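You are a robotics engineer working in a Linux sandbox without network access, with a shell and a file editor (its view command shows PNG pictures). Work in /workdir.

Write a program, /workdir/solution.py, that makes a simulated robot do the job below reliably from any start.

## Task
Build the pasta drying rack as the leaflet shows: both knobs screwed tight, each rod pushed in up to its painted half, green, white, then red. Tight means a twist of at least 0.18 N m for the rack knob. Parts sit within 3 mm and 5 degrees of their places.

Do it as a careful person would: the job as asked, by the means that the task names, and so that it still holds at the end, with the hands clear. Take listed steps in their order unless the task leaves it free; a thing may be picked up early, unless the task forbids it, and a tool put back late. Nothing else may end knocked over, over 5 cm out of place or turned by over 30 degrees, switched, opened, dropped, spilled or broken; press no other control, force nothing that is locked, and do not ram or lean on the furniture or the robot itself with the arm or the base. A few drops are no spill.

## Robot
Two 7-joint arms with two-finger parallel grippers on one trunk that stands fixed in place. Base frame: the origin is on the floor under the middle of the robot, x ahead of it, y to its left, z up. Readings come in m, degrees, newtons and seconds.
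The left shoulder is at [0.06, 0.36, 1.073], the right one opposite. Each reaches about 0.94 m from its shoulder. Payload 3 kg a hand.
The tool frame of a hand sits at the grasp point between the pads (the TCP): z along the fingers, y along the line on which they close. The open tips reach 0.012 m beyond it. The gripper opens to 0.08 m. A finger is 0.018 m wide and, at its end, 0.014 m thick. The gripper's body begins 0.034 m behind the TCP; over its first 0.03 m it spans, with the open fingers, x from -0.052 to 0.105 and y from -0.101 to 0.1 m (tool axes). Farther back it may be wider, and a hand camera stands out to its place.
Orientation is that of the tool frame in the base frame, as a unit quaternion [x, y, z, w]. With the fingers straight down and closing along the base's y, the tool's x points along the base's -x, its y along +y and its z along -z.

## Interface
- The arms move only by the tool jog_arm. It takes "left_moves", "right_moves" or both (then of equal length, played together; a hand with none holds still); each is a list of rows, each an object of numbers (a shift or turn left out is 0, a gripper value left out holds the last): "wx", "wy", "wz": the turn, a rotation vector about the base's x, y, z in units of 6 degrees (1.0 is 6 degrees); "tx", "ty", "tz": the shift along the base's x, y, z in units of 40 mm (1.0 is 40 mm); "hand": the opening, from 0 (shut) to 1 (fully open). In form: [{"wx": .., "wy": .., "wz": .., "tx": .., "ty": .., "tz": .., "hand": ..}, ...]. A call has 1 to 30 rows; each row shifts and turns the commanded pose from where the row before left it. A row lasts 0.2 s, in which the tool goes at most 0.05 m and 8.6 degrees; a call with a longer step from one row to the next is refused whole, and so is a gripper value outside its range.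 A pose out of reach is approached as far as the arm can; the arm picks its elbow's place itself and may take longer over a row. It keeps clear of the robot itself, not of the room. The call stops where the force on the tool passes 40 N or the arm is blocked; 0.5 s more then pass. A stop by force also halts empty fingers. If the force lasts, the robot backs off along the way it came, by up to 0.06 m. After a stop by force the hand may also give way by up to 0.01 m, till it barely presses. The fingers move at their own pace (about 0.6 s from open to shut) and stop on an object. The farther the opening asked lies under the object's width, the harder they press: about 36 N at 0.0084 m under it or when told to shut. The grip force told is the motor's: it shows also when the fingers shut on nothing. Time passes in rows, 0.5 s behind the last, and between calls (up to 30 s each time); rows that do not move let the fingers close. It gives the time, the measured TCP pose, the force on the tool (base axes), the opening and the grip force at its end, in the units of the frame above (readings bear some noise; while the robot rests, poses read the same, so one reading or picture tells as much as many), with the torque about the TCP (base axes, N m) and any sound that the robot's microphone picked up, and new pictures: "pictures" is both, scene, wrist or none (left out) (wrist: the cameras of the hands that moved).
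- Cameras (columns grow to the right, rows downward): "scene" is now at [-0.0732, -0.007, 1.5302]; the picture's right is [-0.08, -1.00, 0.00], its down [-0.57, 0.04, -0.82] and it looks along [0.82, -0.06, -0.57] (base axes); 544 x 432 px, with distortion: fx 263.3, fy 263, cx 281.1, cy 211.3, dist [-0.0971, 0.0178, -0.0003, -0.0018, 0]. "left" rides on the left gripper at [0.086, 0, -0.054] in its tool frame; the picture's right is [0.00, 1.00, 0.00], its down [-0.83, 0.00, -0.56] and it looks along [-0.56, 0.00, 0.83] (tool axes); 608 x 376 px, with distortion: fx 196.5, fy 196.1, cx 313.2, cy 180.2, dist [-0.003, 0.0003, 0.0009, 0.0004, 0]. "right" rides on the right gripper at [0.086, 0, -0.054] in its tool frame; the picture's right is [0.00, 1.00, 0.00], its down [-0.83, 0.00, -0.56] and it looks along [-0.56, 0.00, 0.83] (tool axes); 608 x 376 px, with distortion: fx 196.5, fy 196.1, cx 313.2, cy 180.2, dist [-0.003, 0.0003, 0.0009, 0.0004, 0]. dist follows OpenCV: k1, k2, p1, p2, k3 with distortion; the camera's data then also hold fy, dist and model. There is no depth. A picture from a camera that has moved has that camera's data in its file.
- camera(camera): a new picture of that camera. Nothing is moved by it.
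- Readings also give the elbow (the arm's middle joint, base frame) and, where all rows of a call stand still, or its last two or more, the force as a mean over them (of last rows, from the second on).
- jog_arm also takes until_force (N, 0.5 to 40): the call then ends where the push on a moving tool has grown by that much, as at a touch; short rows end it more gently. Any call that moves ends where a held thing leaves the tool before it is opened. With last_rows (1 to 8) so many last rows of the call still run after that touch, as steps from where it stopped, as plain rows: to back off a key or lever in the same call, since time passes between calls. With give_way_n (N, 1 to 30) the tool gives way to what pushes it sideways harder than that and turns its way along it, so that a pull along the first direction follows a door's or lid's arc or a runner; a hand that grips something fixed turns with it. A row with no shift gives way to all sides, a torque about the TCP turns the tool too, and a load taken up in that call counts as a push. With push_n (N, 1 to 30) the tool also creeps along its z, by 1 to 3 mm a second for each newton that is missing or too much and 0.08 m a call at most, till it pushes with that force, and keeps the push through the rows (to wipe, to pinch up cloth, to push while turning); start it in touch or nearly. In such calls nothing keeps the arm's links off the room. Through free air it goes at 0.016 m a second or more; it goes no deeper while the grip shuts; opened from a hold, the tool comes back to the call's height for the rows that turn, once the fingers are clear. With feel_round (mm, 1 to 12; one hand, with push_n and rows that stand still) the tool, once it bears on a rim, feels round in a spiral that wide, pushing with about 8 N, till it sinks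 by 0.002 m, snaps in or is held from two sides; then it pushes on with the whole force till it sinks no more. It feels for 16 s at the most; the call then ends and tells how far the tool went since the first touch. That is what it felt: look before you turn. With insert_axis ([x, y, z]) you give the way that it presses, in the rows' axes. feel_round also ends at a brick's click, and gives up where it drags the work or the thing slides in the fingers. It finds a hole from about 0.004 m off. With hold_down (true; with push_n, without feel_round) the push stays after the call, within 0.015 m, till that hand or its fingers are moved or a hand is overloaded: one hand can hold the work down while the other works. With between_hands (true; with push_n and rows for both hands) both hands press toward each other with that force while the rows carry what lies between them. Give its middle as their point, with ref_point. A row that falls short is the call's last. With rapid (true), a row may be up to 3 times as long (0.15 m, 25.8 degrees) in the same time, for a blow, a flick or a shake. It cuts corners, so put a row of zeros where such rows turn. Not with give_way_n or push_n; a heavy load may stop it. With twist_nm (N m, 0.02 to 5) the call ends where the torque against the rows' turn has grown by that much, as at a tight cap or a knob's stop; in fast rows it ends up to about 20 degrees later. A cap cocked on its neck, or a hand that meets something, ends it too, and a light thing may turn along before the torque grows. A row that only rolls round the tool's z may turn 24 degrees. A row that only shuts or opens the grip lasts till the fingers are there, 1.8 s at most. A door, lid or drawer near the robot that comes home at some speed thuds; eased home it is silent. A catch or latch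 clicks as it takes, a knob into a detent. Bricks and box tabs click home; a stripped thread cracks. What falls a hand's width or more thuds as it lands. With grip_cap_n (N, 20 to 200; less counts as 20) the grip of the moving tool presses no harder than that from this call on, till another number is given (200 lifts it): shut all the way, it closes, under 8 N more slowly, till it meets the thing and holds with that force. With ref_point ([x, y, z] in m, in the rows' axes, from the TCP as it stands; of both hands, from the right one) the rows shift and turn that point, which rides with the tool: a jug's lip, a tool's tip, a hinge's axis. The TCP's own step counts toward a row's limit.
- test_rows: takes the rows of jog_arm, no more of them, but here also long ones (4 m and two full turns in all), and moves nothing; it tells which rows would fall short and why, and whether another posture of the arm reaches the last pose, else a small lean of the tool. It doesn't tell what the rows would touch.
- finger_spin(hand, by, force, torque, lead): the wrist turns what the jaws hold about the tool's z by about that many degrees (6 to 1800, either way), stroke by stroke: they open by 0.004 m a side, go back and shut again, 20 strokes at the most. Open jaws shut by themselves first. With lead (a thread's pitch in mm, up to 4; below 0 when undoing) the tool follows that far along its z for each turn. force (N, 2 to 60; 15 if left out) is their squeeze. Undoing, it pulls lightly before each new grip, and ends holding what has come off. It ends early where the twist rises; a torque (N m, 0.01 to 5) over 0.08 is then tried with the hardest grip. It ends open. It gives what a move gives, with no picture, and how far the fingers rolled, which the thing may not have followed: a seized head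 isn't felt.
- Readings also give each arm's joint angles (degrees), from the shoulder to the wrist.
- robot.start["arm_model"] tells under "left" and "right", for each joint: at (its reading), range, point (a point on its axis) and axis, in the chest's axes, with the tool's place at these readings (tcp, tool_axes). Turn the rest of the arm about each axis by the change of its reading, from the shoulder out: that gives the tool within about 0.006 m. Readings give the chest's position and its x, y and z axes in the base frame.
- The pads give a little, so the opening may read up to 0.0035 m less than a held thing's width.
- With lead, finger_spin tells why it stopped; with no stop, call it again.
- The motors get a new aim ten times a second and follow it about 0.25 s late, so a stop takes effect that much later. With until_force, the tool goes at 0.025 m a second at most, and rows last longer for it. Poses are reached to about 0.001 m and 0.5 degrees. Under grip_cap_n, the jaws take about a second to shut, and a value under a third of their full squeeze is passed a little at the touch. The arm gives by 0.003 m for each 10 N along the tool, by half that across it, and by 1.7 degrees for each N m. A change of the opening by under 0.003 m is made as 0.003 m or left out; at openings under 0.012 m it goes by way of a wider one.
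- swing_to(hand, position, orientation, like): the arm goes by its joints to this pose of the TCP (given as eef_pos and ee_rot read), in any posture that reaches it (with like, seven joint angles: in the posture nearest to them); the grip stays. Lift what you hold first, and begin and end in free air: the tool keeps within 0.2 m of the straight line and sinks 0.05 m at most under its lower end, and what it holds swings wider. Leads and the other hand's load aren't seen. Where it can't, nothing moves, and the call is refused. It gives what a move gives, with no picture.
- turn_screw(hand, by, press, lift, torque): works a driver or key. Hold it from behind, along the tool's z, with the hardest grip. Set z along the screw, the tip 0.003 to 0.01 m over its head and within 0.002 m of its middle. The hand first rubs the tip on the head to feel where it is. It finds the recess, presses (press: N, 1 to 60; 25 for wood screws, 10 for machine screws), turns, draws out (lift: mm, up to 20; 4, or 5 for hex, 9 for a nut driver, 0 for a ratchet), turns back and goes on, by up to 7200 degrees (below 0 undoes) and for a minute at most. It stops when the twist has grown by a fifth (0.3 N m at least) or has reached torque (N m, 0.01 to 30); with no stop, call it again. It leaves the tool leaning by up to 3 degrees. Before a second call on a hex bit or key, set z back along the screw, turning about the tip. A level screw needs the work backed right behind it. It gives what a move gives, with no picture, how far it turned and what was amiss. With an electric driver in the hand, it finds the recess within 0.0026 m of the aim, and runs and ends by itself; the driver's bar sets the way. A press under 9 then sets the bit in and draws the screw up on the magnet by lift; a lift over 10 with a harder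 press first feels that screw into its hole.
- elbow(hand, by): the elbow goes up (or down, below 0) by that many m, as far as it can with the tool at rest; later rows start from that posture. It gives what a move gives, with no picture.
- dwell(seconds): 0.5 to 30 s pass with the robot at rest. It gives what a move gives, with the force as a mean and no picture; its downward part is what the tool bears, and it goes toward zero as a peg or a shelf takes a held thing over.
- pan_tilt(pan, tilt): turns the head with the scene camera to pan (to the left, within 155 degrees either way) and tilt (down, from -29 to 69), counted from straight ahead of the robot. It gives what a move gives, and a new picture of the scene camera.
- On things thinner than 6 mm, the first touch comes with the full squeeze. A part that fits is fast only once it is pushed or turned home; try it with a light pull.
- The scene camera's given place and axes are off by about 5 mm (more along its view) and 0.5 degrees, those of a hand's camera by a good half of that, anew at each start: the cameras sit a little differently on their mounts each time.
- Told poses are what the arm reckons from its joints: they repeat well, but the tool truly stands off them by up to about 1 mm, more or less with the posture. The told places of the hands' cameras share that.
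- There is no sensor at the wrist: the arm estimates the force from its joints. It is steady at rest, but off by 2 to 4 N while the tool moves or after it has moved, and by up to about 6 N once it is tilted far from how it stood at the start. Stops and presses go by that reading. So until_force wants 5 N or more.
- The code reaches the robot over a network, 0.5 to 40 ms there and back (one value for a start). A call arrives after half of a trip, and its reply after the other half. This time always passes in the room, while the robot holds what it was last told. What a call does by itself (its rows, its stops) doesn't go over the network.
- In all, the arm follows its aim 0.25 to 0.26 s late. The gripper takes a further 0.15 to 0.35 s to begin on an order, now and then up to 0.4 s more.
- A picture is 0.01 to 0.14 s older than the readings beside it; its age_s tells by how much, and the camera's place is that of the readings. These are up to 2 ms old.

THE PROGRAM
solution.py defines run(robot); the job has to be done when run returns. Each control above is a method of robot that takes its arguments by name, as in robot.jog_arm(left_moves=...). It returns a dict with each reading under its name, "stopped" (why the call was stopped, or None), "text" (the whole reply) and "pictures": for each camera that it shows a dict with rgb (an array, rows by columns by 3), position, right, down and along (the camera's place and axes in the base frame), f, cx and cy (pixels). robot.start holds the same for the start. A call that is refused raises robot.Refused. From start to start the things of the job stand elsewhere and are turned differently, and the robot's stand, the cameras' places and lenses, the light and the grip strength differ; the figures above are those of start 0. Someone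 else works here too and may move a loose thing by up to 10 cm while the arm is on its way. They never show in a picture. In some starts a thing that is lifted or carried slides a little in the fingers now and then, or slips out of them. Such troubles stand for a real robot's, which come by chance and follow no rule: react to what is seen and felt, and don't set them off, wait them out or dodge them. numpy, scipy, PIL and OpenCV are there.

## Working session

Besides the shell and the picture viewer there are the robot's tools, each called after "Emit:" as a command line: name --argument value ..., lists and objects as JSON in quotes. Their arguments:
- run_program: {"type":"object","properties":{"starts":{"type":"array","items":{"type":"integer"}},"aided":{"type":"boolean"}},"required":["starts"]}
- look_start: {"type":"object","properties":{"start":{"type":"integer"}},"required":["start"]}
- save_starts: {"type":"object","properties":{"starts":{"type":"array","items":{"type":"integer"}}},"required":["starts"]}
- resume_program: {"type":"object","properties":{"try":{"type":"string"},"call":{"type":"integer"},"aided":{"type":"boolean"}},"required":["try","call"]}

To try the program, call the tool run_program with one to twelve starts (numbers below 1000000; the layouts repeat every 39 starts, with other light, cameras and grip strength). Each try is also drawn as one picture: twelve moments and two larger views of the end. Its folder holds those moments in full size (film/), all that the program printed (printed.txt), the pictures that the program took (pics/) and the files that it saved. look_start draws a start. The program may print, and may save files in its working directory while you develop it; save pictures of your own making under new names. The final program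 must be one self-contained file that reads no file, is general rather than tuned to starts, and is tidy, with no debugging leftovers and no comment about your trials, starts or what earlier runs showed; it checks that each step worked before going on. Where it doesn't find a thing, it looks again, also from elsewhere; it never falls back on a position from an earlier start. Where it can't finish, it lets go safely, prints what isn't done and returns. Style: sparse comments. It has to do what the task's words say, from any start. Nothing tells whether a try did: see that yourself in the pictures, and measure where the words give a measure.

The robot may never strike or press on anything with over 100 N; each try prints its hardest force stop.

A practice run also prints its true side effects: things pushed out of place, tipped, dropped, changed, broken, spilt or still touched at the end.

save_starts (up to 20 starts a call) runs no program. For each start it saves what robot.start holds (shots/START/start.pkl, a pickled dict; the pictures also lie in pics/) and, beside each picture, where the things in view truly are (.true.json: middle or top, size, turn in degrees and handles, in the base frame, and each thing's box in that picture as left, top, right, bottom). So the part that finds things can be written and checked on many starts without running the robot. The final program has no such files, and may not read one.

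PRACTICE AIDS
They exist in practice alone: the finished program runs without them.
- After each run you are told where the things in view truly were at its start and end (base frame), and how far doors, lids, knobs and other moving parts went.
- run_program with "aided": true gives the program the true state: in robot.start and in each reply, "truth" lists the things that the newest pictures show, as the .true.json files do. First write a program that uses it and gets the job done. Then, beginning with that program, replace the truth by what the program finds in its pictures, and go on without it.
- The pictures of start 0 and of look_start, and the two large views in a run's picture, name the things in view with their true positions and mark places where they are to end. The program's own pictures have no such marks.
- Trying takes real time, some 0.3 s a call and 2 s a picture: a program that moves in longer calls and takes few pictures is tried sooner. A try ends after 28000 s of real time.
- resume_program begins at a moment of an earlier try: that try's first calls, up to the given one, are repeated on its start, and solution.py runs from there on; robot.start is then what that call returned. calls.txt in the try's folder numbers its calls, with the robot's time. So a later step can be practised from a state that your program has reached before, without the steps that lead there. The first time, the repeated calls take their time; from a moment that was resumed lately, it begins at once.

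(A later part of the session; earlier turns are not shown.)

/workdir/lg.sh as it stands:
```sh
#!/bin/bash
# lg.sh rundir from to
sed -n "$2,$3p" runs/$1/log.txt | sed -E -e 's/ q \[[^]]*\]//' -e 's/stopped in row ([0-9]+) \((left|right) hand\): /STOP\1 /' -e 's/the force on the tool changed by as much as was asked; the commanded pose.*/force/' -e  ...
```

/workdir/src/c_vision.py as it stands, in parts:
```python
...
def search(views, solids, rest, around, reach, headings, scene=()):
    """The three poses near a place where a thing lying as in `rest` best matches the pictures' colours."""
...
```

```bash
cd /workdir && ./lg.sh 023_start3 32 100 150 | sed -e 's/ Tz [-0-9.]*//'
```

```text
29 t39 l drop_build/set_post [737.8 398.3 1059.8] e [-0.6 -0.9 1.0] [-0.2 0.3 -0.2] F [1 2 -2] o7.6 
31 look left drop_build/set_post
      fit 0.1s 0.98 post d0.6 err[-0.9 1.4 -0.1] 1.3
32 t41 l drop_build/set_post [706.9 329.0 1049.4] e [-0.9 -0.3 -0.0] [0.2 0.0 0.2] F [1 0 -0] o7.6 
33 t43 l drop_build/set_post [791.5 -6.3 1050.4] e [-0.2 -0.7 1.0] [0.3 -0.1 0.1] F [0 0 -1] o7.6 
34 t46 r drop_build/set_post [691.3 -188.6 1007.4] e [0.6 -1.8 0.4] [0.3 0.1 -0.0] F [-1 1 -0] o79.9 
35 t47 l put_down/line_up [791.1 -6.5 1034.7] e [-0.6 -0.9 0.3] [0.2 0.0 0.1] F [1 -0 -1] o7.6 
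37 look left line_up/gauge
39 look right line_up/gauge
      fit 0.1s 0.99 base d0.7 err[-1.4 0.7] 0.2
      fit 0.1s 0.98 post d1.0 err[-0.5 0.8 0.0] 1.3 tilt1
      fit 0.2s 0.99 base d0.5 err[-1.4 0.7] 0.2; post d1.2 err[-1.3 1.0 0.2] 1.3 tilt1
40 t51 l set_post/put_down [818.9 -6.5 1015.7] e [-0.5 -1.0 0.6] [-0.0 -0.1 0.1] F [1 0 1] o7.6 
41 t53 l set_post/put_down [818.9 -6.4 1002.5] e [-0.5 -0.9 33.3] [0.1 -0.2 0.2] F [1 -0 1] o7.6 STOP7 force
42 t54 l set_post/put_down [818.7 -6.6 1014.4] e [-0.7 -1.1 -0.7] [-0.0 -0.1 0.2] F [0 -0 -1] o7.6 
43 t54 l put_down/line_up [791.1 -5.8 1031.2] e [-0.1 -0.3 -2.9] [0.1 -0.0 0.2] F [1 1 -2] o7.6 
45 look left line_up/gauge
47 look right line_up/gauge
      fit 0.1s 0.99 base d0.5 err[-1.4 0.6] 0.3
      fit 0.1s 0.99 post d0.9 err[0.0 0.8 -0.3] 2.3
      fit 0.2s 0.99 base d1.2 err[-1.0 0.5] 0.2; post d0.3 err[-0.1 0.8 -0.3] 2.2
48 t58 l set_post/put_down [818.8 -6.3 1015.4] e [-0.6 -1.2 -0.6] [-0.1 -0.1 0.2] F [0 -1 1] o7.6 
49 t60 l set_post/put_down [819.1 -6.2 1002.4] e [-0.3 -1.1 32.3] [0.0 -0.2 0.3] F [2 -0 3] o7.6 STOP6 force
50 t61 l set_post/put_down [818.7 -6.1 1015.4] e [-0.7 -1.0 -0.6] [-0.1 -0.1 0.2] F [1 0 -1] o7.6 
51 t62 l put_down/line_up [791.0 -6.5 1034.8] e [-0.2 -1.3 -0.2] [-0.1 -0.1 0.2] F [-0 -1 -1] o7.6 
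53 look left line_up/gauge
55 look right line_up/gauge
      fit 0.1s 0.99 base d0.3 err[-1.1 0.4] 0.3
      fit 0.1s 0.99 post d0.4 err[-0.5 1.3 -0.3] 3.1
      fit 0.2s 0.98 base d0.9 err[-0.9 0.3] 0.2; post d0.3 err[-0.4 1.2 -0.4] 3.1
56 t67 l set_post/put_down [821.4 -6.9 1016.4] e [-0.1 -1.8 0.3] [0.1 -0.0 0.2] F [0 1 -1] o7.6 
57 t68 l set_post/put_down [821.4 -6.9 1006.3] e [-0.1 -1.8 36.7] [0.1 -0.0 0.2] F [1 -1 1] o7.6 STOP5 force
58 t69 l set_post/put_down [821.6 -6.7 1015.5] e [0.1 -1.6 -0.6] [0.1 0.1 0.2] F [-1 1 -1] o7.6 
59 t70 l put_down/line_up [789.8 -6.6 1034.7] e [-0.5 -1.4 -0.4] [0.1 -0.0 0.2] F [-1 0 0] o7.6 
61 look left line_up/gauge
63 look right line_up/gauge
      fit 0.1s 0.99 base d0.8 err[-1.3 0.8] 0.3
      fit 0.1s 0.99 post d0.2 err[0.3 1.4 0.0] 4.1
      fit 0.2s 0.99 base d1.3 err[-0.8 0.7] 0.2; post d0.6 err[0.4 1.3 -0.2] 4.0
64 t74 l set_post/put_down [815.0 -5.6 1016.3] e [-0.3 -1.2 -0.4] [0.3 0.1 -0.0] F [3 0 0] o7.2 
65 t76 l set_post/put_down [815.3 -6.0 1006.3] e [-0.0 -1.6 36.3] [0.3 0.1 -0.0] F [2 -2 1] o7.2 STOP5 force
66 t76 l set_post/put_down [815.1 -6.1 1016.0] e [-0.2 -1.7 -0.7] [0.3 0.1 -0.0] F [1 -0 -1] o7.2 
67 t77 l put_down/line_up [790.6 -5.8 1036.1] e [0.5 -1.3 0.4] [0.3 0.1 -0.0] F [0 -1 -0] o7.2 
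69 look left line_up/gauge
71 look right line_up/gauge
      fit 0.1s 0.99 base d0.6 err[-1.2 0.8] 0.3
      fit 0.1s 1.00 post d0.3 err[-0.1 0.9 -0.3] 3.9
      fit 0.2s 1.00 base d1.1 err[-0.8 0.7] 0.2; post d0.7 err[0.3 0.7 -0.6] 3.9
72 t81 l set_post/put_down [817.3 -2.4 1015.5] e [0.2 -1.3 -0.5] [0.3 -0.0 0.1] F [0 0 0] o7.2 
73 t83 l set_post/put_down [817.4 -2.4 1006.3] e [0.3 -1.3 35.9] [0.3 -0.0 0.1] F [2 0 1] o7.2 STOP5 force
74 t84 l set_post/put_down [817.5 -2.6 1016.1] e [0.4 -1.5 0.1] [0.3 -0.0 0.1] F [2 -0 -3] o7.2 
75 t85 l put_down/line_up [788.8 -5.4 1034.9] e [-0.1 -1.2 -0.1] [0.2 -0.1 0.0] F [0 -1 -0] o7.2 
77 look left line_up/gauge
79 look right line_up/gauge
      fit 0.1s 0.99 base d1.0 err[-1.4 1.1] 0.3
      fit 0.1s 0.99 post d1.2 err[-0.3 1.6 -0.5] 4.3 tilt1
      fit 0.2s 1.00 base d1.1 err[-1.0 1.0] 0.2; post d0.7 err[0.0 1.5 -0.7] 4.2 tilt1
80 t89 l set_post/put_down [817.6 -9.0 1016.5] e [-0.2 -2.2 0.1] [-0.0 0.0 0.1] F [0 -2 -2] o7.2 
81 t90 l set_post/put_down [818.1 -8.5 1006.2] e [0.3 -1.7 36.6] [0.1 0.2 0.2] F [0 -0 1] o7.2 STOP5 force
82 t91 l set_post/put_down [817.8 -8.5 1016.1] e [-0.0 -1.7 -0.3] [0.0 0.3 0.1] F [1 1 -1] o7.2 
FAILED a part does not go in
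83 t92 l drop_build [818.3 -8.2 1085.6] e [0.5 -1.4 -0.8] [0.2 0.3 0.2] F [0 0 -1] o7.2 
84 t96 l drop_build [479.2 498.2 1099.1] e [-0.8 -1.8 -0.9] [0.1 -0.1 0.0] F [-0 -1 -0] o7.2 
85 t97 r drop_build [691.2 -187.5 1007.6] e [0.5 -0.7 0.6] [0.3 0.1 -0.0] F [-0 1 -1] o79.9 
86 t98 r drop_build [679.8 -203.9 1041.1] e [0.5 -0.6 -0.5] [0.3 0.1 -0.0] F [0 2 -1] o79.9 
87 t101 r drop_build [480.4 -500.3 1100.5] e [0.4 -0.3 0.5] [0.2 -0.2 -0.1] F [-0 1 -0] o79.9 
88 t104 l drop_build/set_post [786.0 -7.2 1049.9] e [-0.2 -3.2 -0.5] [0.2 0.1 0.2] F [-1 0 -1] o7.2 
89 t106 r drop_build/set_post [690.7 -187.4 1006.8] e [0.4 -0.9 0.7] [0.2 0.4 0.1] F [-1 0 0] o79.9 
90 t108 l put_down/line_up [786.8 -5.6 1034.7] e [0.6 -1.6 -0.7] [0.3 0.2 0.2] F [0 -0 -1] o7.2 
```

```bash
cd /workdir && cat > s2.py <<'E'
import glob,re,sys
for r in sys.argv[1:]:
  for f in sorted(glob.glob(f'runs/{r}_start*/log.txt')):
    out=[];last=''
    for l in open(f):
        m=re.search(r'base d\S+ err\[(\S+) (\S+)\] (\S+); (post|rail) d\S+ err\[(\S+) (\S+) (\S+)\] (\S+)( tilt\d+)?',l)
        if m: last='%s(%.1f,%.1f,%.1f%s)'%(m[4][0],float(m[5])-float(m[1]),float(m[6])-float(m[2]),float(m[8])-float(m[3]),(m[9] or '').replace(' tilt',' t'))
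        m=re.search(r'put_down \[\S+ \S+ (\S+)\] e \[(\S+) (\S+) (\S+)\].*as much as was asked',l)
        if m: out.append(last+'%.0f'%float(m[1])); last='+'
    print(f[5:-8].replace('_start',':'),*out[:7])
E
python3 s2.py 016 021 023
```

```text
016:103 p(-0.5,-0.8,0.0)975 r(1.1,0.5,0.6)982
016:104 p(-0.6,-0.5,-0.1)976 p(-0.1,-0.2,0.0)975 r(-0.2,-0.4,0.1)982
016:107 p(-0.5,-0.1,1.1)975 p(0.3,-0.1,-0.1)975 r(-0.1,-0.4,0.1)982
016:113 p(-0.6,0.6,-0.8)976 p(-0.1,0.8,-0.3)975 r(0.8,-0.1,0.2)982
016:116 p(-0.7,0.5,0.3)976 p(-0.5,-0.3,0.0)976 r(0.1,0.3,0.4)983
016:44 p(-0.4,0.4,-0.2)975 p(-0.1,0.5,0.1)976 r(-0.6,0.4,0.1)982
016:62 p(-0.3,0.6,0.0)976 p(0.0,-0.1,-0.2)975 r(0.8,1.4,0.1)982
016:73 p(0.0,0.4,-0.7)975 p(-0.3,-0.7,-0.7)974 r(0.6,0.5,0.2)982
016:80 p(0.6,0.4,0.0)974 p(0.2,0.6,-0.4)975 r(-0.1,0.0,-0.0)981
016:84 p(0.5,0.8,-1.0)975 p(-0.4,-0.1,0.0 t1)975 r(0.7,-0.1,0.5)982
016:92 p(0.0,0.9,-0.1)976 p(-0.2,-0.5,-0.3)975 r(0.8,0.7,0.4)982
016:98 p(0.6,0.1,0.2)975 p(0.3,-0.2,0.0)976 r(0.8,0.6,0.2)982
021:119 p(0.6,0.3,-0.2)975 p(-0.3,0.7,-0.2)975 r(0.3,0.3,0.3)982
021:124 p(-0.4,-0.2,-0.3)975 p(-0.5,0.2,0.2)975 r(0.2,-0.4,0.3)982
021:126 p(-0.1,0.3,-0.6)976 r(0.4,1.1,0.2)982
021:130 p(-0.1,0.5,0.1)974 r(0.6,0.3,-0.3)982
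021:133 p(0.1,-0.4,-0.4)974 p(-0.4,0.1,-0.2)976 r(0.5,-0.1,0.2)982
021:136 p(-0.6,0.7,0.0)975 p(0.6,0.7,-0.3)974
021:138 p(0.3,1.2,-0.8)975 p(0.2,0.3,-0.1)975 r(0.0,0.2,0.4)982
021:142 p(-0.6,0.7,0.5)1001 p(-0.7,0.6,0.0)975 r(0.1,0.2,0.3)981
021:145 p(0.7,0.2,0.6)975 p(0.6,0.5,0.3)975 r(1.9,0.5,0.3)982
021:147 p(0.3,1.0,-0.1)975 p(0.2,0.2,0.0)976 r(0.3,0.4,0.4)982
021:150 p(0.0,0.4,0.2)975 p(0.2,-0.2,0.3)975 r(-0.9,-0.8,0.0)982
021:155 p(0.2,1.1,0.7)976 p(-0.8,0.5,1.0 t1)1007 p(-0.1,0.5,0.1)1007 r(1.1,1.0,0.3)982
023:0
023:1 p(0.1,-0.6,0.0)976
023:10 p(0.1,1.1,0.7)975 p(-0.2,0.6,-0.1)976 r(1.1,0.5,0.5)982
023:16 p(-0.2,-0.3,1.0)975 p(0.1,-0.4,0.4)975 r(0.0,-0.7,-0.2)982
023:2
023:3 p(0.1,0.3,1.1 t1)1002 p(0.9,0.3,2.0)1002 p(0.5,0.9,2.9)1006 p(1.2,0.6,3.8)1006 p(1.1,0.0,3.7)1006 p(1.0,0.5,4.0 t1)1006 p(1.7,0.0,3.9)1003
023:4 p(0.0,0.9,0.9)977 p(-0.5,0.1,0.1)975
023:5 p(-0.6,-0.1,-1.0)986 p(-0.5,0.6,0.2)975
023:6 p(-0.4,0.3,-0.2)976 p(0.0,0.2,-0.1)975 r(-0.5,-1.0,-0.2)982
023:7
023:8 p(0.8,1.0,-1.2)1001 p(0.6,0.3,-1.7)974 p(0.2,0.4,-0.2)975 r(0.9,0.7,0.0)982
023:9 p(-0.7,-0.2,-0.3 t1)975 p(-0.2,0.4,0.0)975
```

```bash
cd /workdir; wc -l src/*.py; cat mk.sh; cat src/a_head.py src/b_shapes.py
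```

```text
   77 src/a_head.py
  161 src/b_shapes.py
  244 src/c_vision.py
  194 src/d_arm.py
  689 src/e_job.py
    4 src/x_run.py
 1369 total
#!/bin/bash
cd /workdir; cat src/[a-z]_*.py > solution.py
[ "$1" = final ] || cat devlog.py >> solution.py
python3 -m py_compile solution.py && wc -l solution.py
"""Builds the pasta drying rack: posts, rail, knobs, then the rods by colour."""
import collections
import contextlib
import functools
import itertools

import cv2
import numpy as np
from scipy.spatial import ConvexHull
from scipy.spatial.transform import Rotation

X, Y, Z = np.eye(3)
TABLE = 0.76
WOOD, DARK, GREEN, WHITE, RED, BLACK, OTHER = range(7)


# ---------------------------------------------------------------- poses (4 x 4)

def move(*p):
    pose = np.eye(4)
    pose[:3, 3] = p[0] if len(p) == 1 else p
    return pose


def turn(axis, degrees=1.0):
    pose = np.eye(4)
    pose[:3, :3] = Rotation.from_rotvec(np.asarray(axis, float) * degrees, degrees=True).as_matrix()
    return pose


def inverse(pose):
    return np.linalg.inv(pose)


def apply(pose, points):
    return np.asarray(points, float) @ pose[:3, :3].T + pose[:3, 3]


def place(pose):
    return pose[:3, 3].copy()


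def heading(pose):
    return np.degrees(np.arctan2(pose[1, 0], pose[0, 0]))


def rotation_between(a, b):
    return Rotation.from_matrix(b[:3, :3] @ a[:3, :3].T).as_rotvec(degrees=True)


def between(a, b):
    """Poses close together along the straight way from one to another."""
    shift, rotation = place(b) - place(a), rotation_between(a, b)
    shares = np.linspace(0, 1, int(max(norm(shift) / 0.015, norm(rotation) / 5)) + 2)
    return [move(place(a) + share * shift) @ turn(rotation, share) @ move(-place(a)) @ a for share in shares]


def raised(pose, height):
    return move(0, 0, height) @ pose


def level(pose):
    return move(place(pose)) @ turn(Z, heading(pose))


def swung(pose, centre, degrees):
    """The pose turned about the vertical through a point."""
    return move(centre) @ turn(Z, degrees) @ move(-centre) @ pose


def norm(v):
    return np.linalg.norm(v, axis=-1)


def unit(v):
    return v / (norm(v)[..., None] + 1e-12)


# ---------------------------------------------------------------- shapes of the kit

class Solid:
    """A convex piece. Each edge is: its ends, its two faces' normals, the way outward."""

    def __init__(self, colour, points, holes=()):
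        points = np.array(points, float)
        hull = ConvexHull(points)
        self.colour = colour
        self.planes = np.unique(hull.equations.round(6), axis=0)
        self.centre = (points.min(0) + points.max(0)) / 2
        self.radius = norm(points - self.centre).max()
        edges = []
        for i, k in itertools.product(range(len(hull.simplices)), range(3)):
            j = hull.neighbors[i, k]
            a, b = hull.equations[[i, j], :3]
            if j > i and a @ b < 0.999:
                edges.append([*points[np.delete(hull.simplices[i], k)], a, b, a + b])
        self.first_hole = len(edges)
        for rim, normal in holes:
            for a, b in zip(rim, np.roll(rim, 1, 0)):
                edges.append([a, b, normal, normal, unit((a + b) / 2 - rim.mean(0))])
        self.edges = np.array(edges)
        self.outline = np.vstack([np.linspace(a, b, int(norm(b - a) / 0.012) + 2) for a, b in self.edges[:, :2]])


def ring(centre, axis, radius, corners=24):
    angle = (np.arange(corners) + 0.5) * 2 * np.pi / corners
    u, v = np.roll(axis, 1), np.roll(axis, 2)
    return np.array(centre) + radius / np.cos(np.pi / corners) ** (1 if corners == 4 else 0.5) * (
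        np.outer(np.cos(angle), u) + np.outer(np.sin(angle), v))


def block(colour, half_x, half_y, low, high, at=(0, 0), holes=()):
    return Solid(colour, list(itertools.product(
        (at[0] - half_x, at[0] + half_x), (at[1] - half_y, at[1] + half_y), (low, high))), holes)


def turned(colour, axis, profile, holes=()):
    return Solid(colour, np.vstack([ring(axis * t, axis, r) for t, r in profile]), holes)


SOCKET_Y, SOCKET_FLOOR, BASE_TOP, COLLAR_TOP = 0.14, 0.007, 0.0214, 0.0377
TENON, POST_TOP, STUD_TOP = 0.031, 0.191, 0.229
RAIL_HALF, HOLE_PITCH = np.array([0.013, 0.1587, 0.015]), 0.035
RAIL_HEIGHT, RAIL_TOP = (SOCKET_FLOOR + POST_TOP + k * RAIL_HALF[2] for k in (1, 2))
ROD_HALF, PAINT_END = 0.118, -0.013
BOARD_TOP, HOLDER_TOP, PEDESTAL_TOP, RAIL_REST, ROD_REST = 0.0132, 0.047, 0.034, 0.037, 0.0295
HOLDERS = [(0.004, -0.055), (0.076, -0.055)]
PEDESTALS = [(-0.075, 0.025), (-0.075, -0.055)]
CRADLES = [0.036 * k for k in range(3, -4, -1)]

BASE = [block(WOOD, 0.0692, 0.1694, 0.0007, BASE_TOP)] + [
    block(WOOD, 0.0195, 0.0195, BASE_TOP, COLLAR_TOP, (0, y), [(ring((0, y, COLLAR_TOP), Z, 0.008, 4), Z)])
    for y in (-SOCKET_Y, SOCKET_Y)]
POST = [block(WOOD, 0.0115, 0.0115, TENON, POST_TOP), block(WOOD, 0.0075, 0.0075, 0, TENON),
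        turned(OTHER, Z, [(POST_TOP, 0.004), (STUD_TOP, 0.004)])]
RAIL = [block(WOOD, RAIL_HALF[0], RAIL_HALF[1], -RAIL_HALF[2], RAIL_HALF[2], holes=(
    [(ring((s * 0.0118, k * HOLE_PITCH, 0), X, 0.006, 16), s * X) for k in range(-3, 4) for s in (-1, 1)]
    + [(ring((0, y, s * 0.013), Z, 0.0042, 12), s * Z) for y in (-SOCKET_Y, SOCKET_Y) for s in (-1, 1)]))]
KNOB = [turned(WOOD, Z, [(0.0006, 0.0159), (0.0204, 0.0159), (0.024, 0.01395), (0.0262, 0.01115)],
               [(ring((0, 0, 0.0006), Z, 0.0042, 12), -Z)])]
ROD = {colour: [turned(colour, X, [(-ROD_HALF, 0.0052), (-0.115, 0.0075), (PAINT_END, 0.0075)]),
                turned(WOOD, X, [(PAINT_END, 0.006), (0.114, 0.006), (ROD_HALF, 0.004)])]
       for colour in (GREEN, WHITE, RED, OTHER)}
POST_BOARD = ([block(DARK, 0.1095, 0.0995, 0.0005, BOARD_TOP)]
              + [block(DARK, 0.0145, 0.0145, BOARD_TOP, HOLDER_TOP, at) for at in HOLDERS]
              + [block(DARK, 0.022, 0.022, BOARD_TOP, PEDESTAL_TOP, at) for at in PEDESTALS])
RAIL_BOARD = [block(DARK, 0.0345, 0.1695, 0.0005, BOARD_TOP)]
ROD_BOARD = [block(DARK, 0.1445, 0.1205, 0.0005, BOARD_TOP)]


@functools.cache
def gripper(opening):
    solids = [block(OTHER, 0.034, 0.102, -0.16, -0.033), block(OTHER, 0.035, 0.03, -0.085, -0.034, (0.07, 0)),
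              turned(OTHER, Z, [(-0.26, 0.052), (-0.055, 0.052)])]
    for side in (-1, 1):
        solids.append(block(BLACK, 0.0086, 0.0048, -0.0068, 0.0094, (0.0003, side * (opening / 2 + 0.0047))))
        for outline in ([(0.0096, 0.009), (0.0155, 0.009), (0.0096, -0.007), (0.018, -0.007)],
                        [(0.0096, -0.007), (0.019, -0.007), (0.032, -0.024), (0.033, -0.036), (0.008, -0.036)]):
            solids.append(Solid(OTHER, [(x, side * (opening / 2 + y), z) for y, z in outline for x in (-0.009, 0.009)]))
    return solids


def turns(axis, step):
    return [turn(axis, angle) for angle in range(0, 360, step)]


# For a stray part: the points to take it by, how it may lie, and the turns that leave it alike.
Kind = collections.namedtuple('Kind', 'grips lies twins')
ON_SIDE = turn(Y, 90)
POST_KIND = Kind([0.14 * Z, 0.09 * Z, 0.208 * Z], [move(-0.1, 0, 0.0115) @ ON_SIDE, move(0, 0, 0)], turns(Z, 90))
RAIL_KIND = Kind([0.0175 * Y, -0.0525 * Y], [move(0, 0, 0.015), move(0, 0, 0.013) @ ON_SIDE],
                 [a @ b for a in turns(Z, 180) for b in turns(Y, 180)])
KNOB_KIND = Kind([0.014 * Z], [move(0, 0, 0), move(-0.013, 0, 0.016) @ ON_SIDE, move(0, 0, 0.0265) @ turn(Y, 180)],
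                 turns(Z, 15))
ROD_KIND = Kind([x * X for x in (-0.03, 0.015, -0.06, 0.05, -0.085, 0.08, -0.107, 0.107)], [move(0, 0, 0.007)],
                turns(X, 15))


class Thing:
    def __init__(self, solids, pose):
        self.solids, self.pose = solids, pose

    def outline(self, pose=None):
        return apply(self.pose if pose is None else pose, np.vstack([solid.outline for solid in self.solids]))

    def distance(self, pose):
        """How far its farthest corner is from where it would be in another pose."""
        return norm(self.outline(pose) - self.outline()).max()

    def contains(self, points):
        local = apply(inverse(self.pose), points)
        return any((local[norm(local - s.centre) < s.radius] @ s.planes[:, :3].T < -s.planes[:, 3]).all(1).any()
                   for s in self.solids)

    def meets(self, *others):
        mine = self.outline()
        return self.contains(np.vstack([other.outline() for other in others])) or any(
            other.contains(mine) for other in others)

    def width(self, hold):
        """How wide it is between the pads, with the tool at this pose in its own frame."""
        solid = min(self.solids, key=lambda solid: (solid.planes @ hold[:, 3]).max())
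        return np.ptp(solid.edges[:, :2] @ hold[:3, 1])


class Part(Thing):
    """A piece of the kit. It has a slot on the board that leads its tray, and a seat on the base."""

    def __init__(self, solids, kind, tray, slot, base, seat=None):
        self.kind, self.tray, self.slot, self.base, self.seat = kind, tray, slot, base, seat
        super().__init__(solids, self.home)
        tray.append(self)

    @property
    def home(self):
        return self.tray[0].pose @ self.slot

    @property
    def goal(self):
        return self.base.pose @ self.seat


def first_hit(things, eye, rays):
    """For each ray from the eye: the index of the thing it meets first, and that spot's colour."""
    depth = np.full(len(rays), np.inf)
    owner, colour = np.full(len(rays), -1), np.full(len(rays), OTHER)
    rays = unit(rays)
    for index, thing in enumerate(things):
        start, ways = apply(inverse(thing.pose), eye), rays @ thing.pose[:3, :3]
        for solid in thing.solids:
            near = np.flatnonzero(norm(np.cross(ways, solid.centre - start)) < solid.radius)
            slope = ways[near] @ solid.planes[:, :3].T
            at = -(solid.planes[:, :3] @ start + solid.planes[:, 3]) / (slope + 1e-12)
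            enter = np.where(slope < 0, at, 0).max(1, initial=0)
            hit = (enter > 0) & (enter < np.where(slope >= 0, at, 9).min(1, initial=9)) & (enter < depth[near])
            depth[near[hit]], owner[near[hit]], colour[near[hit]] = enter[hit], index, solid.colour
    return owner, colour
```

```bash
cd /workdir; cat src/c_vision.py
```

```text
# ---------------------------------------------------------------- vision

# Typical log(R/B), log(R/G) and log(G) of each colour against the table top, and their spreads.
TINTS = np.array([[0.6, 0.225, -0.4], [0.58, 0.3, -1.1], [0.0, -0.35, -0.5], [0.1, 0.04, 0.0],
                  [0.88, 0.78, -0.9], [0.1, 0.05, -1.5], [0, 0, 0]], np.float32)
SPREADS = np.array([[0.16, 0.08, 0.6], [0.2, 0.1, 0.45], [0.2, 0.15, 0.7], [0.16, 0.1, 0.45],
                    [0.28, 0.2, 0.7], [0.5, 0.25, 0.5], [9, 9, 9]], np.float32)
OUTLINE, CREASE, HOLE = range(3)


class View:
    """An undistorted picture, its camera's pose, and where the grippers were."""

    def __init__(self, picture, pose, hands, scene, greys):
        self.pose, self.hands = pose, hands
        self.lens = np.array([[picture['f'], 0, picture['cx']],
                              [0, picture.get('fy', picture['f']), picture['cy']], [0, 0, 1]])
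        self.image = cv2.undistort(np.asarray(picture['rgb'], np.float32), self.lens,
                                   np.array(picture.get('dist', np.zeros(5)), float))
        self.grey = self._table_colour(scene, greys)

    def _table_colour(self, scene, greys):
        """The table's brightness in this picture, with its usual hue in this camera's."""
        spots = np.mgrid[0.58:0.98:0.008, -0.4:0.62:0.008, TABLE:TABLE + 1].reshape(3, -1).T
        seen = self.read(self.project(spots)[0][None])[0][self.shows(spots, scene)]
        seen = seen[(np.abs(np.log((seen[:, 0] + 4) / (seen[:, 2] + 4)) + 0.07) < 0.33) & (seen[:, 1] > 70)]
        if len(seen) > 150:
            greys.append(np.median(seen, 0))
        greys = np.array(greys or [(140, 143, 150)], np.float32)
        return np.median(greys / greys[:, 1:2], 0) * greys[-1, 1]

    def shows(self, points, scene=()):
        """Which points are in the picture and hidden neither by a hand nor by these things."""
        inside, eye = self.project(points)[1], place(self.pose)
        inside[inside] = first_hit(self.hands + list(scene), eye, points[inside] - eye)[0] < 0
        return inside

    def project(self, points):
        local = apply(inverse(self.pose), points) @ self.lens.T
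        pixels = local[..., :2] / np.maximum(local[..., 2:], 1e-3)
        inside = ((pixels > 4) & (pixels < np.array(self.image.shape[1::-1]) - 5)).all(-1)
        return pixels, inside & (local[..., 2] > 0.02)

    def rays(self, pixels):
        return np.c_[pixels, np.ones(len(pixels))] @ inverse(self.lens).T @ self.pose[:3, :3].T

    def read(self, pixels):
        return cv2.remap(self.image, pixels.astype(np.float32), None, cv2.INTER_LINEAR,
                         borderMode=cv2.BORDER_REPLICATE)

    def likeness(self, rgb, colour):
        r, g, b = np.moveaxis(np.log((rgb + 4) / (self.grey + 4)), -1, 0)
        far = (((np.stack([r - b, r - g, g], -1) - TINTS[colour]) / SPREADS[colour]) ** 2).sum(-1)
        return 1 / (1 + (far / 4.5) ** 2)


class Edges:
    """Points along a thing's visible edges, each with the edge strength found across it."""

    def __init__(self, view, thing, scene, span):
        self.view, self.thing, self.span = view, thing, span
        self._sample()
        self._keep_visible(scene + view.hands)
        self.score = self._measure() if len(self.points) else np.zeros((0, 4 * span + 1), np.float32)

    def _sample(self):
        view, pose = self.view, self.thing.pose
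        eye = apply(inverse(pose), place(view.pose))
        solids = self.thing.solids
        a, b, n1, n2, out = np.vstack([s.edges for s in solids]).transpose(1, 0, 2)
        hole = np.concatenate([np.arange(len(s.edges)) >= s.first_hole for s in solids])
        colour = np.concatenate([np.full(len(s.edges), s.colour) for s in solids])
        f1, f2 = ((unit(eye - a) * n).sum(1) for n in (n1, n2))
        kind = np.select([hole & (f1 > 0.4), f1 * f2 < 0, (np.minimum(f1, f2) > 0.12) & ((n1 * n2).sum(1) < 0.75)],
                         [HOLE, OUTLINE, CREASE], -1)
        length = norm(b - a)
        count = np.where((kind >= 0) & (colour != OTHER), np.ceil(length / 0.001), 0).astype(int)
        edge = np.repeat(np.arange(len(a)), count)
        along = (np.arange(len(edge)) - (np.cumsum(count) - count)[edge] + 0.5) / count[edge]
        points = apply(pose, a[edge] + along[:, None] * (b - a)[edge])
        step = ((b - a) / np.maximum(count, 1)[:, None])[edge] @ pose[:3, :3].T
        pixels, inside = view.project(points)
        gone = np.cumsum(inside * norm(view.project(points + step)[0] - pixels) / np.where(hole[edge], 2, 4))
        keep = np.flatnonzero(np.diff(np.floor(gone), prepend=0) > 0)
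        self.edge, self.points, self.pixels = edge[keep], points[keep], pixels[keep]
        self.kind, self.inner = kind[self.edge], colour[self.edge]
        sight = self.points - place(view.pose)
        across = np.cross(step[keep], sight)
        across *= np.sign((across * (out[self.edge] @ pose[:3, :3].T)).sum(1))[:, None]
        normals = across @ view.pose[:3, :2] / np.diag(view.lens)[:2]
        self.normals = unit(normals)
        self.gain = across / (norm(normals) * (sight @ view.pose[:3, 2]) + 1e-18)[:, None]

    def _keep_visible(self, scene):
        scene = [self.thing] + [t for t in scene if t is not self.thing]
        (owner, colour), (beyond, self.outer) = (
            first_hit(scene, place(self.view.pose), self.view.rays(self.pixels + side * self.normals))
            for side in (-1.5, 2))
        keep = (owner == 0) & (colour == self.inner) & ((self.kind == OUTLINE) | (beyond == 0))
        keep &= ~np.isin(beyond, [i for i, t in enumerate(scene) if i and t in self.view.hands])
        for name in 'edge points pixels kind inner outer normals gain'.split():
            setattr(self, name, getattr(self, name)[keep])
        self.clear = (self.kind == HOLE) | (self.inner != self.outer)
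        self.weight = np.where(self.clear, 1, 0.4) / np.sqrt(1 + np.bincount(self.edge)[self.edge] / 12)

    def _measure(self):
        offsets = np.arange(-2 * self.span - 5, 2 * self.span + 6) / 2
        line = self.pixels[:, None] + offsets[:, None] * self.normals[:, None]
        beside = (self.normals[:, ::-1] * [-1, 1])[:, None] * np.where(self.kind == HOLE, 0.5, 1.3)[:, None, None]
        rgb = sum(self.view.read(line + k * beside) for k in (-1, 0, 1)) / 3
        inner, outer = rgb[:, 1:-9], rgb[:, 9:-1]
        slope = norm(rgb[:, 2:-2][:, 4:] + rgb[:, 2:-2][:, 3:-1] - rgb[:, 2:-2][:, 1:-3] - rgb[:, 2:-2][:, :-4])
        left, middle, right = slope[:, :-2], slope[:, 1:-1], slope[:, 2:]
        self.found = offsets[5:-5] + np.clip((right - left) / (4 * (2 * middle - left - right) + 1e-6), -0.25, 0.25)
        own, other, kind = self.inner[:, None], self.outer[:, None], self.kind[:, None]
        like = self.view.likeness
        brighter = np.tanh(6 * np.log((inner[..., 1] + 4) / (outer[..., 1] + 4)))
        fitting = np.select(
            [kind == HOLE, other == OTHER, (own == WOOD) & (other == DARK), (own == DARK) & (other == WOOD)],
            [like(outer, own) * np.maximum(-brighter, 0), like(inner, own) * (1 - 0.75 * like(outer, own)),
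             like(inner, own) * like(outer, other) * (0.6 + 0.4 * brighter),
             like(inner, own) * like(outer, other) * (0.6 - 0.4 * brighter)],
            like(inner, own) * like(outer, other))
        strength = np.tanh((middle / (0.22 * (rgb[:, 5:-5].mean(-1) + 30))) ** 2)
        return (strength * fitting * (middle >= left) * (middle > right)).astype(np.float32)

    def support(self):
        """For each of the thing's axes: the plain edge points that the picture bears out, and all."""
        borne = self.score[:, 2 * self.span - 3:2 * self.span + 4].max(1, initial=0) > 0.2
        share = unit(self.gain @ self.thing.pose[:3, :3]) ** 2 * self.clear[:, None]
        return np.array([borne @ share, share.sum(0)])


class Freedom:
    """Lets things or views move as one in a frame, or each alike in its own; spreads in mm and degrees."""

    def __init__(self, members, spreads, frame=None):
        self.members, self.frame = members, frame
        self.spreads = np.array(spreads, float) * np.repeat([1e-3, np.pi / 180], 3)
        self.used = np.zeros(6)

    def slopes(self, edges):
        slopes = np.zeros((len(edges.points), 6))
        for member, sign in ((edges.thing, 1), (edges.view, -1)):
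            if member in self.members:
                frame = member.pose if self.frame is None else self.frame
                lever = np.cross(edges.points - place(frame), edges.gain)
                slopes += sign * np.c_[edges.gain @ frame[:3, :3], lever @ frame[:3, :3]]
        return slopes * self.spreads

    def shift(self, step):
        self.used += step
        step = step * self.spreads
        change = move(step[:3]) @ turn(np.degrees(step[3:]))
        for member in self.members:
            frame = member.pose if self.frame is None else self.frame
            member.pose = frame @ change @ inverse(frame) @ member.pose


def fit(views, things, scene, freedoms, span=16, pads=False):
    """Moves the freedoms until the things' edges lie on the pictures'. Gives the share that does."""
    random = np.random.default_rng(0)
    for reach in (span, span // 2, 3, 3):
        edges = [Edges(view, thing, scene, reach) for view in views for thing in things + view.hands[:pads]]
        score, weight = np.vstack([e.score for e in edges]), np.concatenate([e.weight for e in edges])
        if len(score) < 8:
            return 0.0
        found = np.vstack([e.found for e in edges if len(e.points)])
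        slopes = np.vstack([np.hstack([f.slopes(e) for f in freedoms]) for e in edges])
        used = np.concatenate([f.used for f in freedoms])
        step = np.zeros(len(used))
        if reach > 3:
            step = _search(score * weight[:, None], slopes, used, random)
        for window in (1.6, 1.1, 0.8, 0.7):
            near = score * np.exp(-0.5 * ((found - (slopes @ step)[:, None]) / window) ** 2)
            rows, best = np.arange(len(near)), near.argmax(1)
            pull = slopes.T * near[rows, best] * weight / 0.5 ** 2
            step = np.linalg.solve(pull @ slopes + np.eye(len(step)), pull @ found[rows, best] - used)
        for freedom, part in zip(freedoms, step.reshape(-1, 6)):
            freedom.shift(part)
    borne, seen = sum(e.support() for e in edges)
    return min(borne.sum() / max(seen.sum(), 12), ((borne + 2) / (seen + 2)).min() + 0.15)


def _search(score, slopes, used, random):
    """Tries many steps of each freedom in turn, ever finer, for the most edge strength."""
    step = np.zeros(len(used))
    centre = score.shape[1] // 2
    for scale, blur in ((1.2, 4), (0.5, 3), (0.2, 2), (0.08, 1.5)):
        kernel = np.exp(-0.5 * (np.arange(-8, 9) / blur) ** 2).astype(np.float32)
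        soft = np.minimum(cv2.filter2D(score.astype(np.float32), -1, kernel[None], borderType=cv2.BORDER_CONSTANT),
                          1.2 * score.max(1, keepdims=True))
        for first in range(0, len(used), 6):
            block = slice(first, first + 6)
            rows = np.flatnonzero(slopes[:, block].any(1))
            if not len(rows) or norm(slopes[rows, block]).max() < 1:
                continue
            thin = len(rows) // 300 + 1
            rows = rows[::thin]
            tries = np.vstack([np.zeros(6), scale * random.normal(size=(600, 6)) * slopes[:, block].any(0)])
            index = np.rint(2 * (slopes[rows] @ step + tries @ slopes[rows, block].T)).astype(int) + centre
            gain = thin * (soft[rows, np.clip(index, 0, 2 * centre)] * (np.abs(index - centre) <= centre)).sum(1)
            step[block] += tries[np.argmax(gain - 0.5 * norm(used[block] + step[block] + tries) ** 2)]
    return step


def search(views, solids, rest, around, reach, headings, scene=()):
    """The three poses near a place where a thing lying as in `rest` best matches the pictures' colours."""
    inner, outer, colours = [], [], []
    for solid in solids:
        if solid.colour == OTHER or any(other.radius > 3 * solid.radius for other in solids):
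            continue
        corners = apply(rest, solid.edges[:, :2].reshape(-1, 3))
        low, high = corners.min(0), corners.max(0)
        half, middle = (high - low)[:2] / 2, (high + low)[:2] / 2
        angle = np.linspace(0, 2 * np.pi, 24, endpoint=False)
        rim = np.c_[np.cos(angle), np.sin(angle)]
        rim /= np.abs(rim).max(1, keepdims=True)
        height = np.full(len(rim), high[2] - min(0.007, (high[2] - low[2]) / 4))
        inner.append(np.c_[middle + rim * np.maximum(half - 0.008, half / 3), height])
        outer.append(np.c_[middle + rim * (half + 0.008), height])
        colours += [solid.colour] * len(rim)
    inner, outer, cell = np.vstack(inner), np.vstack(outer), 0.003
    size, border = int(reach / cell), int(np.abs(outer[:, :2]).max() * 1.5 / cell) + 2
    ticks = np.arange(-size - border, size + border + 1) * cell
    grid = np.stack(np.meshgrid(around[0] + ticks, around[1] + ticks, inner[:, 2].mean(), indexing='ij'), -1)[:, :, 0]
    maps, weight = dict.fromkeys(colours, 0), 1e-3
    for view in views:
        rgb, inside = view.read(view.project(grid)[0]), view.shows(grid, scene)
        weight += inside
        for colour in maps:
            maps[colour] += inside * (view.likeness(rgb, colour) - (colour == WOOD) * view.likeness(rgb, DARK))
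    totals = np.zeros((len(headings), 2 * size + 1, 2 * size + 1), np.float32)
    for total, angle in zip(totals, headings):
        for points, sign in ((inner, 1), (outer, -0.7)):
            cells = np.rint(apply(turn(Z, angle), points)[:, :2] / cell).astype(int) + border
            for (i, j), colour in zip(cells, colours):
                window = np.s_[i:i + 2 * size + 1, j:j + 2 * size + 1]
                total += sign * maps[colour][window] / weight[window]
    for _ in range(3):
        k, i, j = np.unravel_index(totals.argmax(), totals.shape)
        totals[:, max(i - 4, 0):i + 5, max(j - 4, 0):j + 5] = -np.inf
        yield move(around[0] + (i - size) * cell, around[1] + (j - size) * cell, 0) @ turn(Z, headings[k]) @ rest
```

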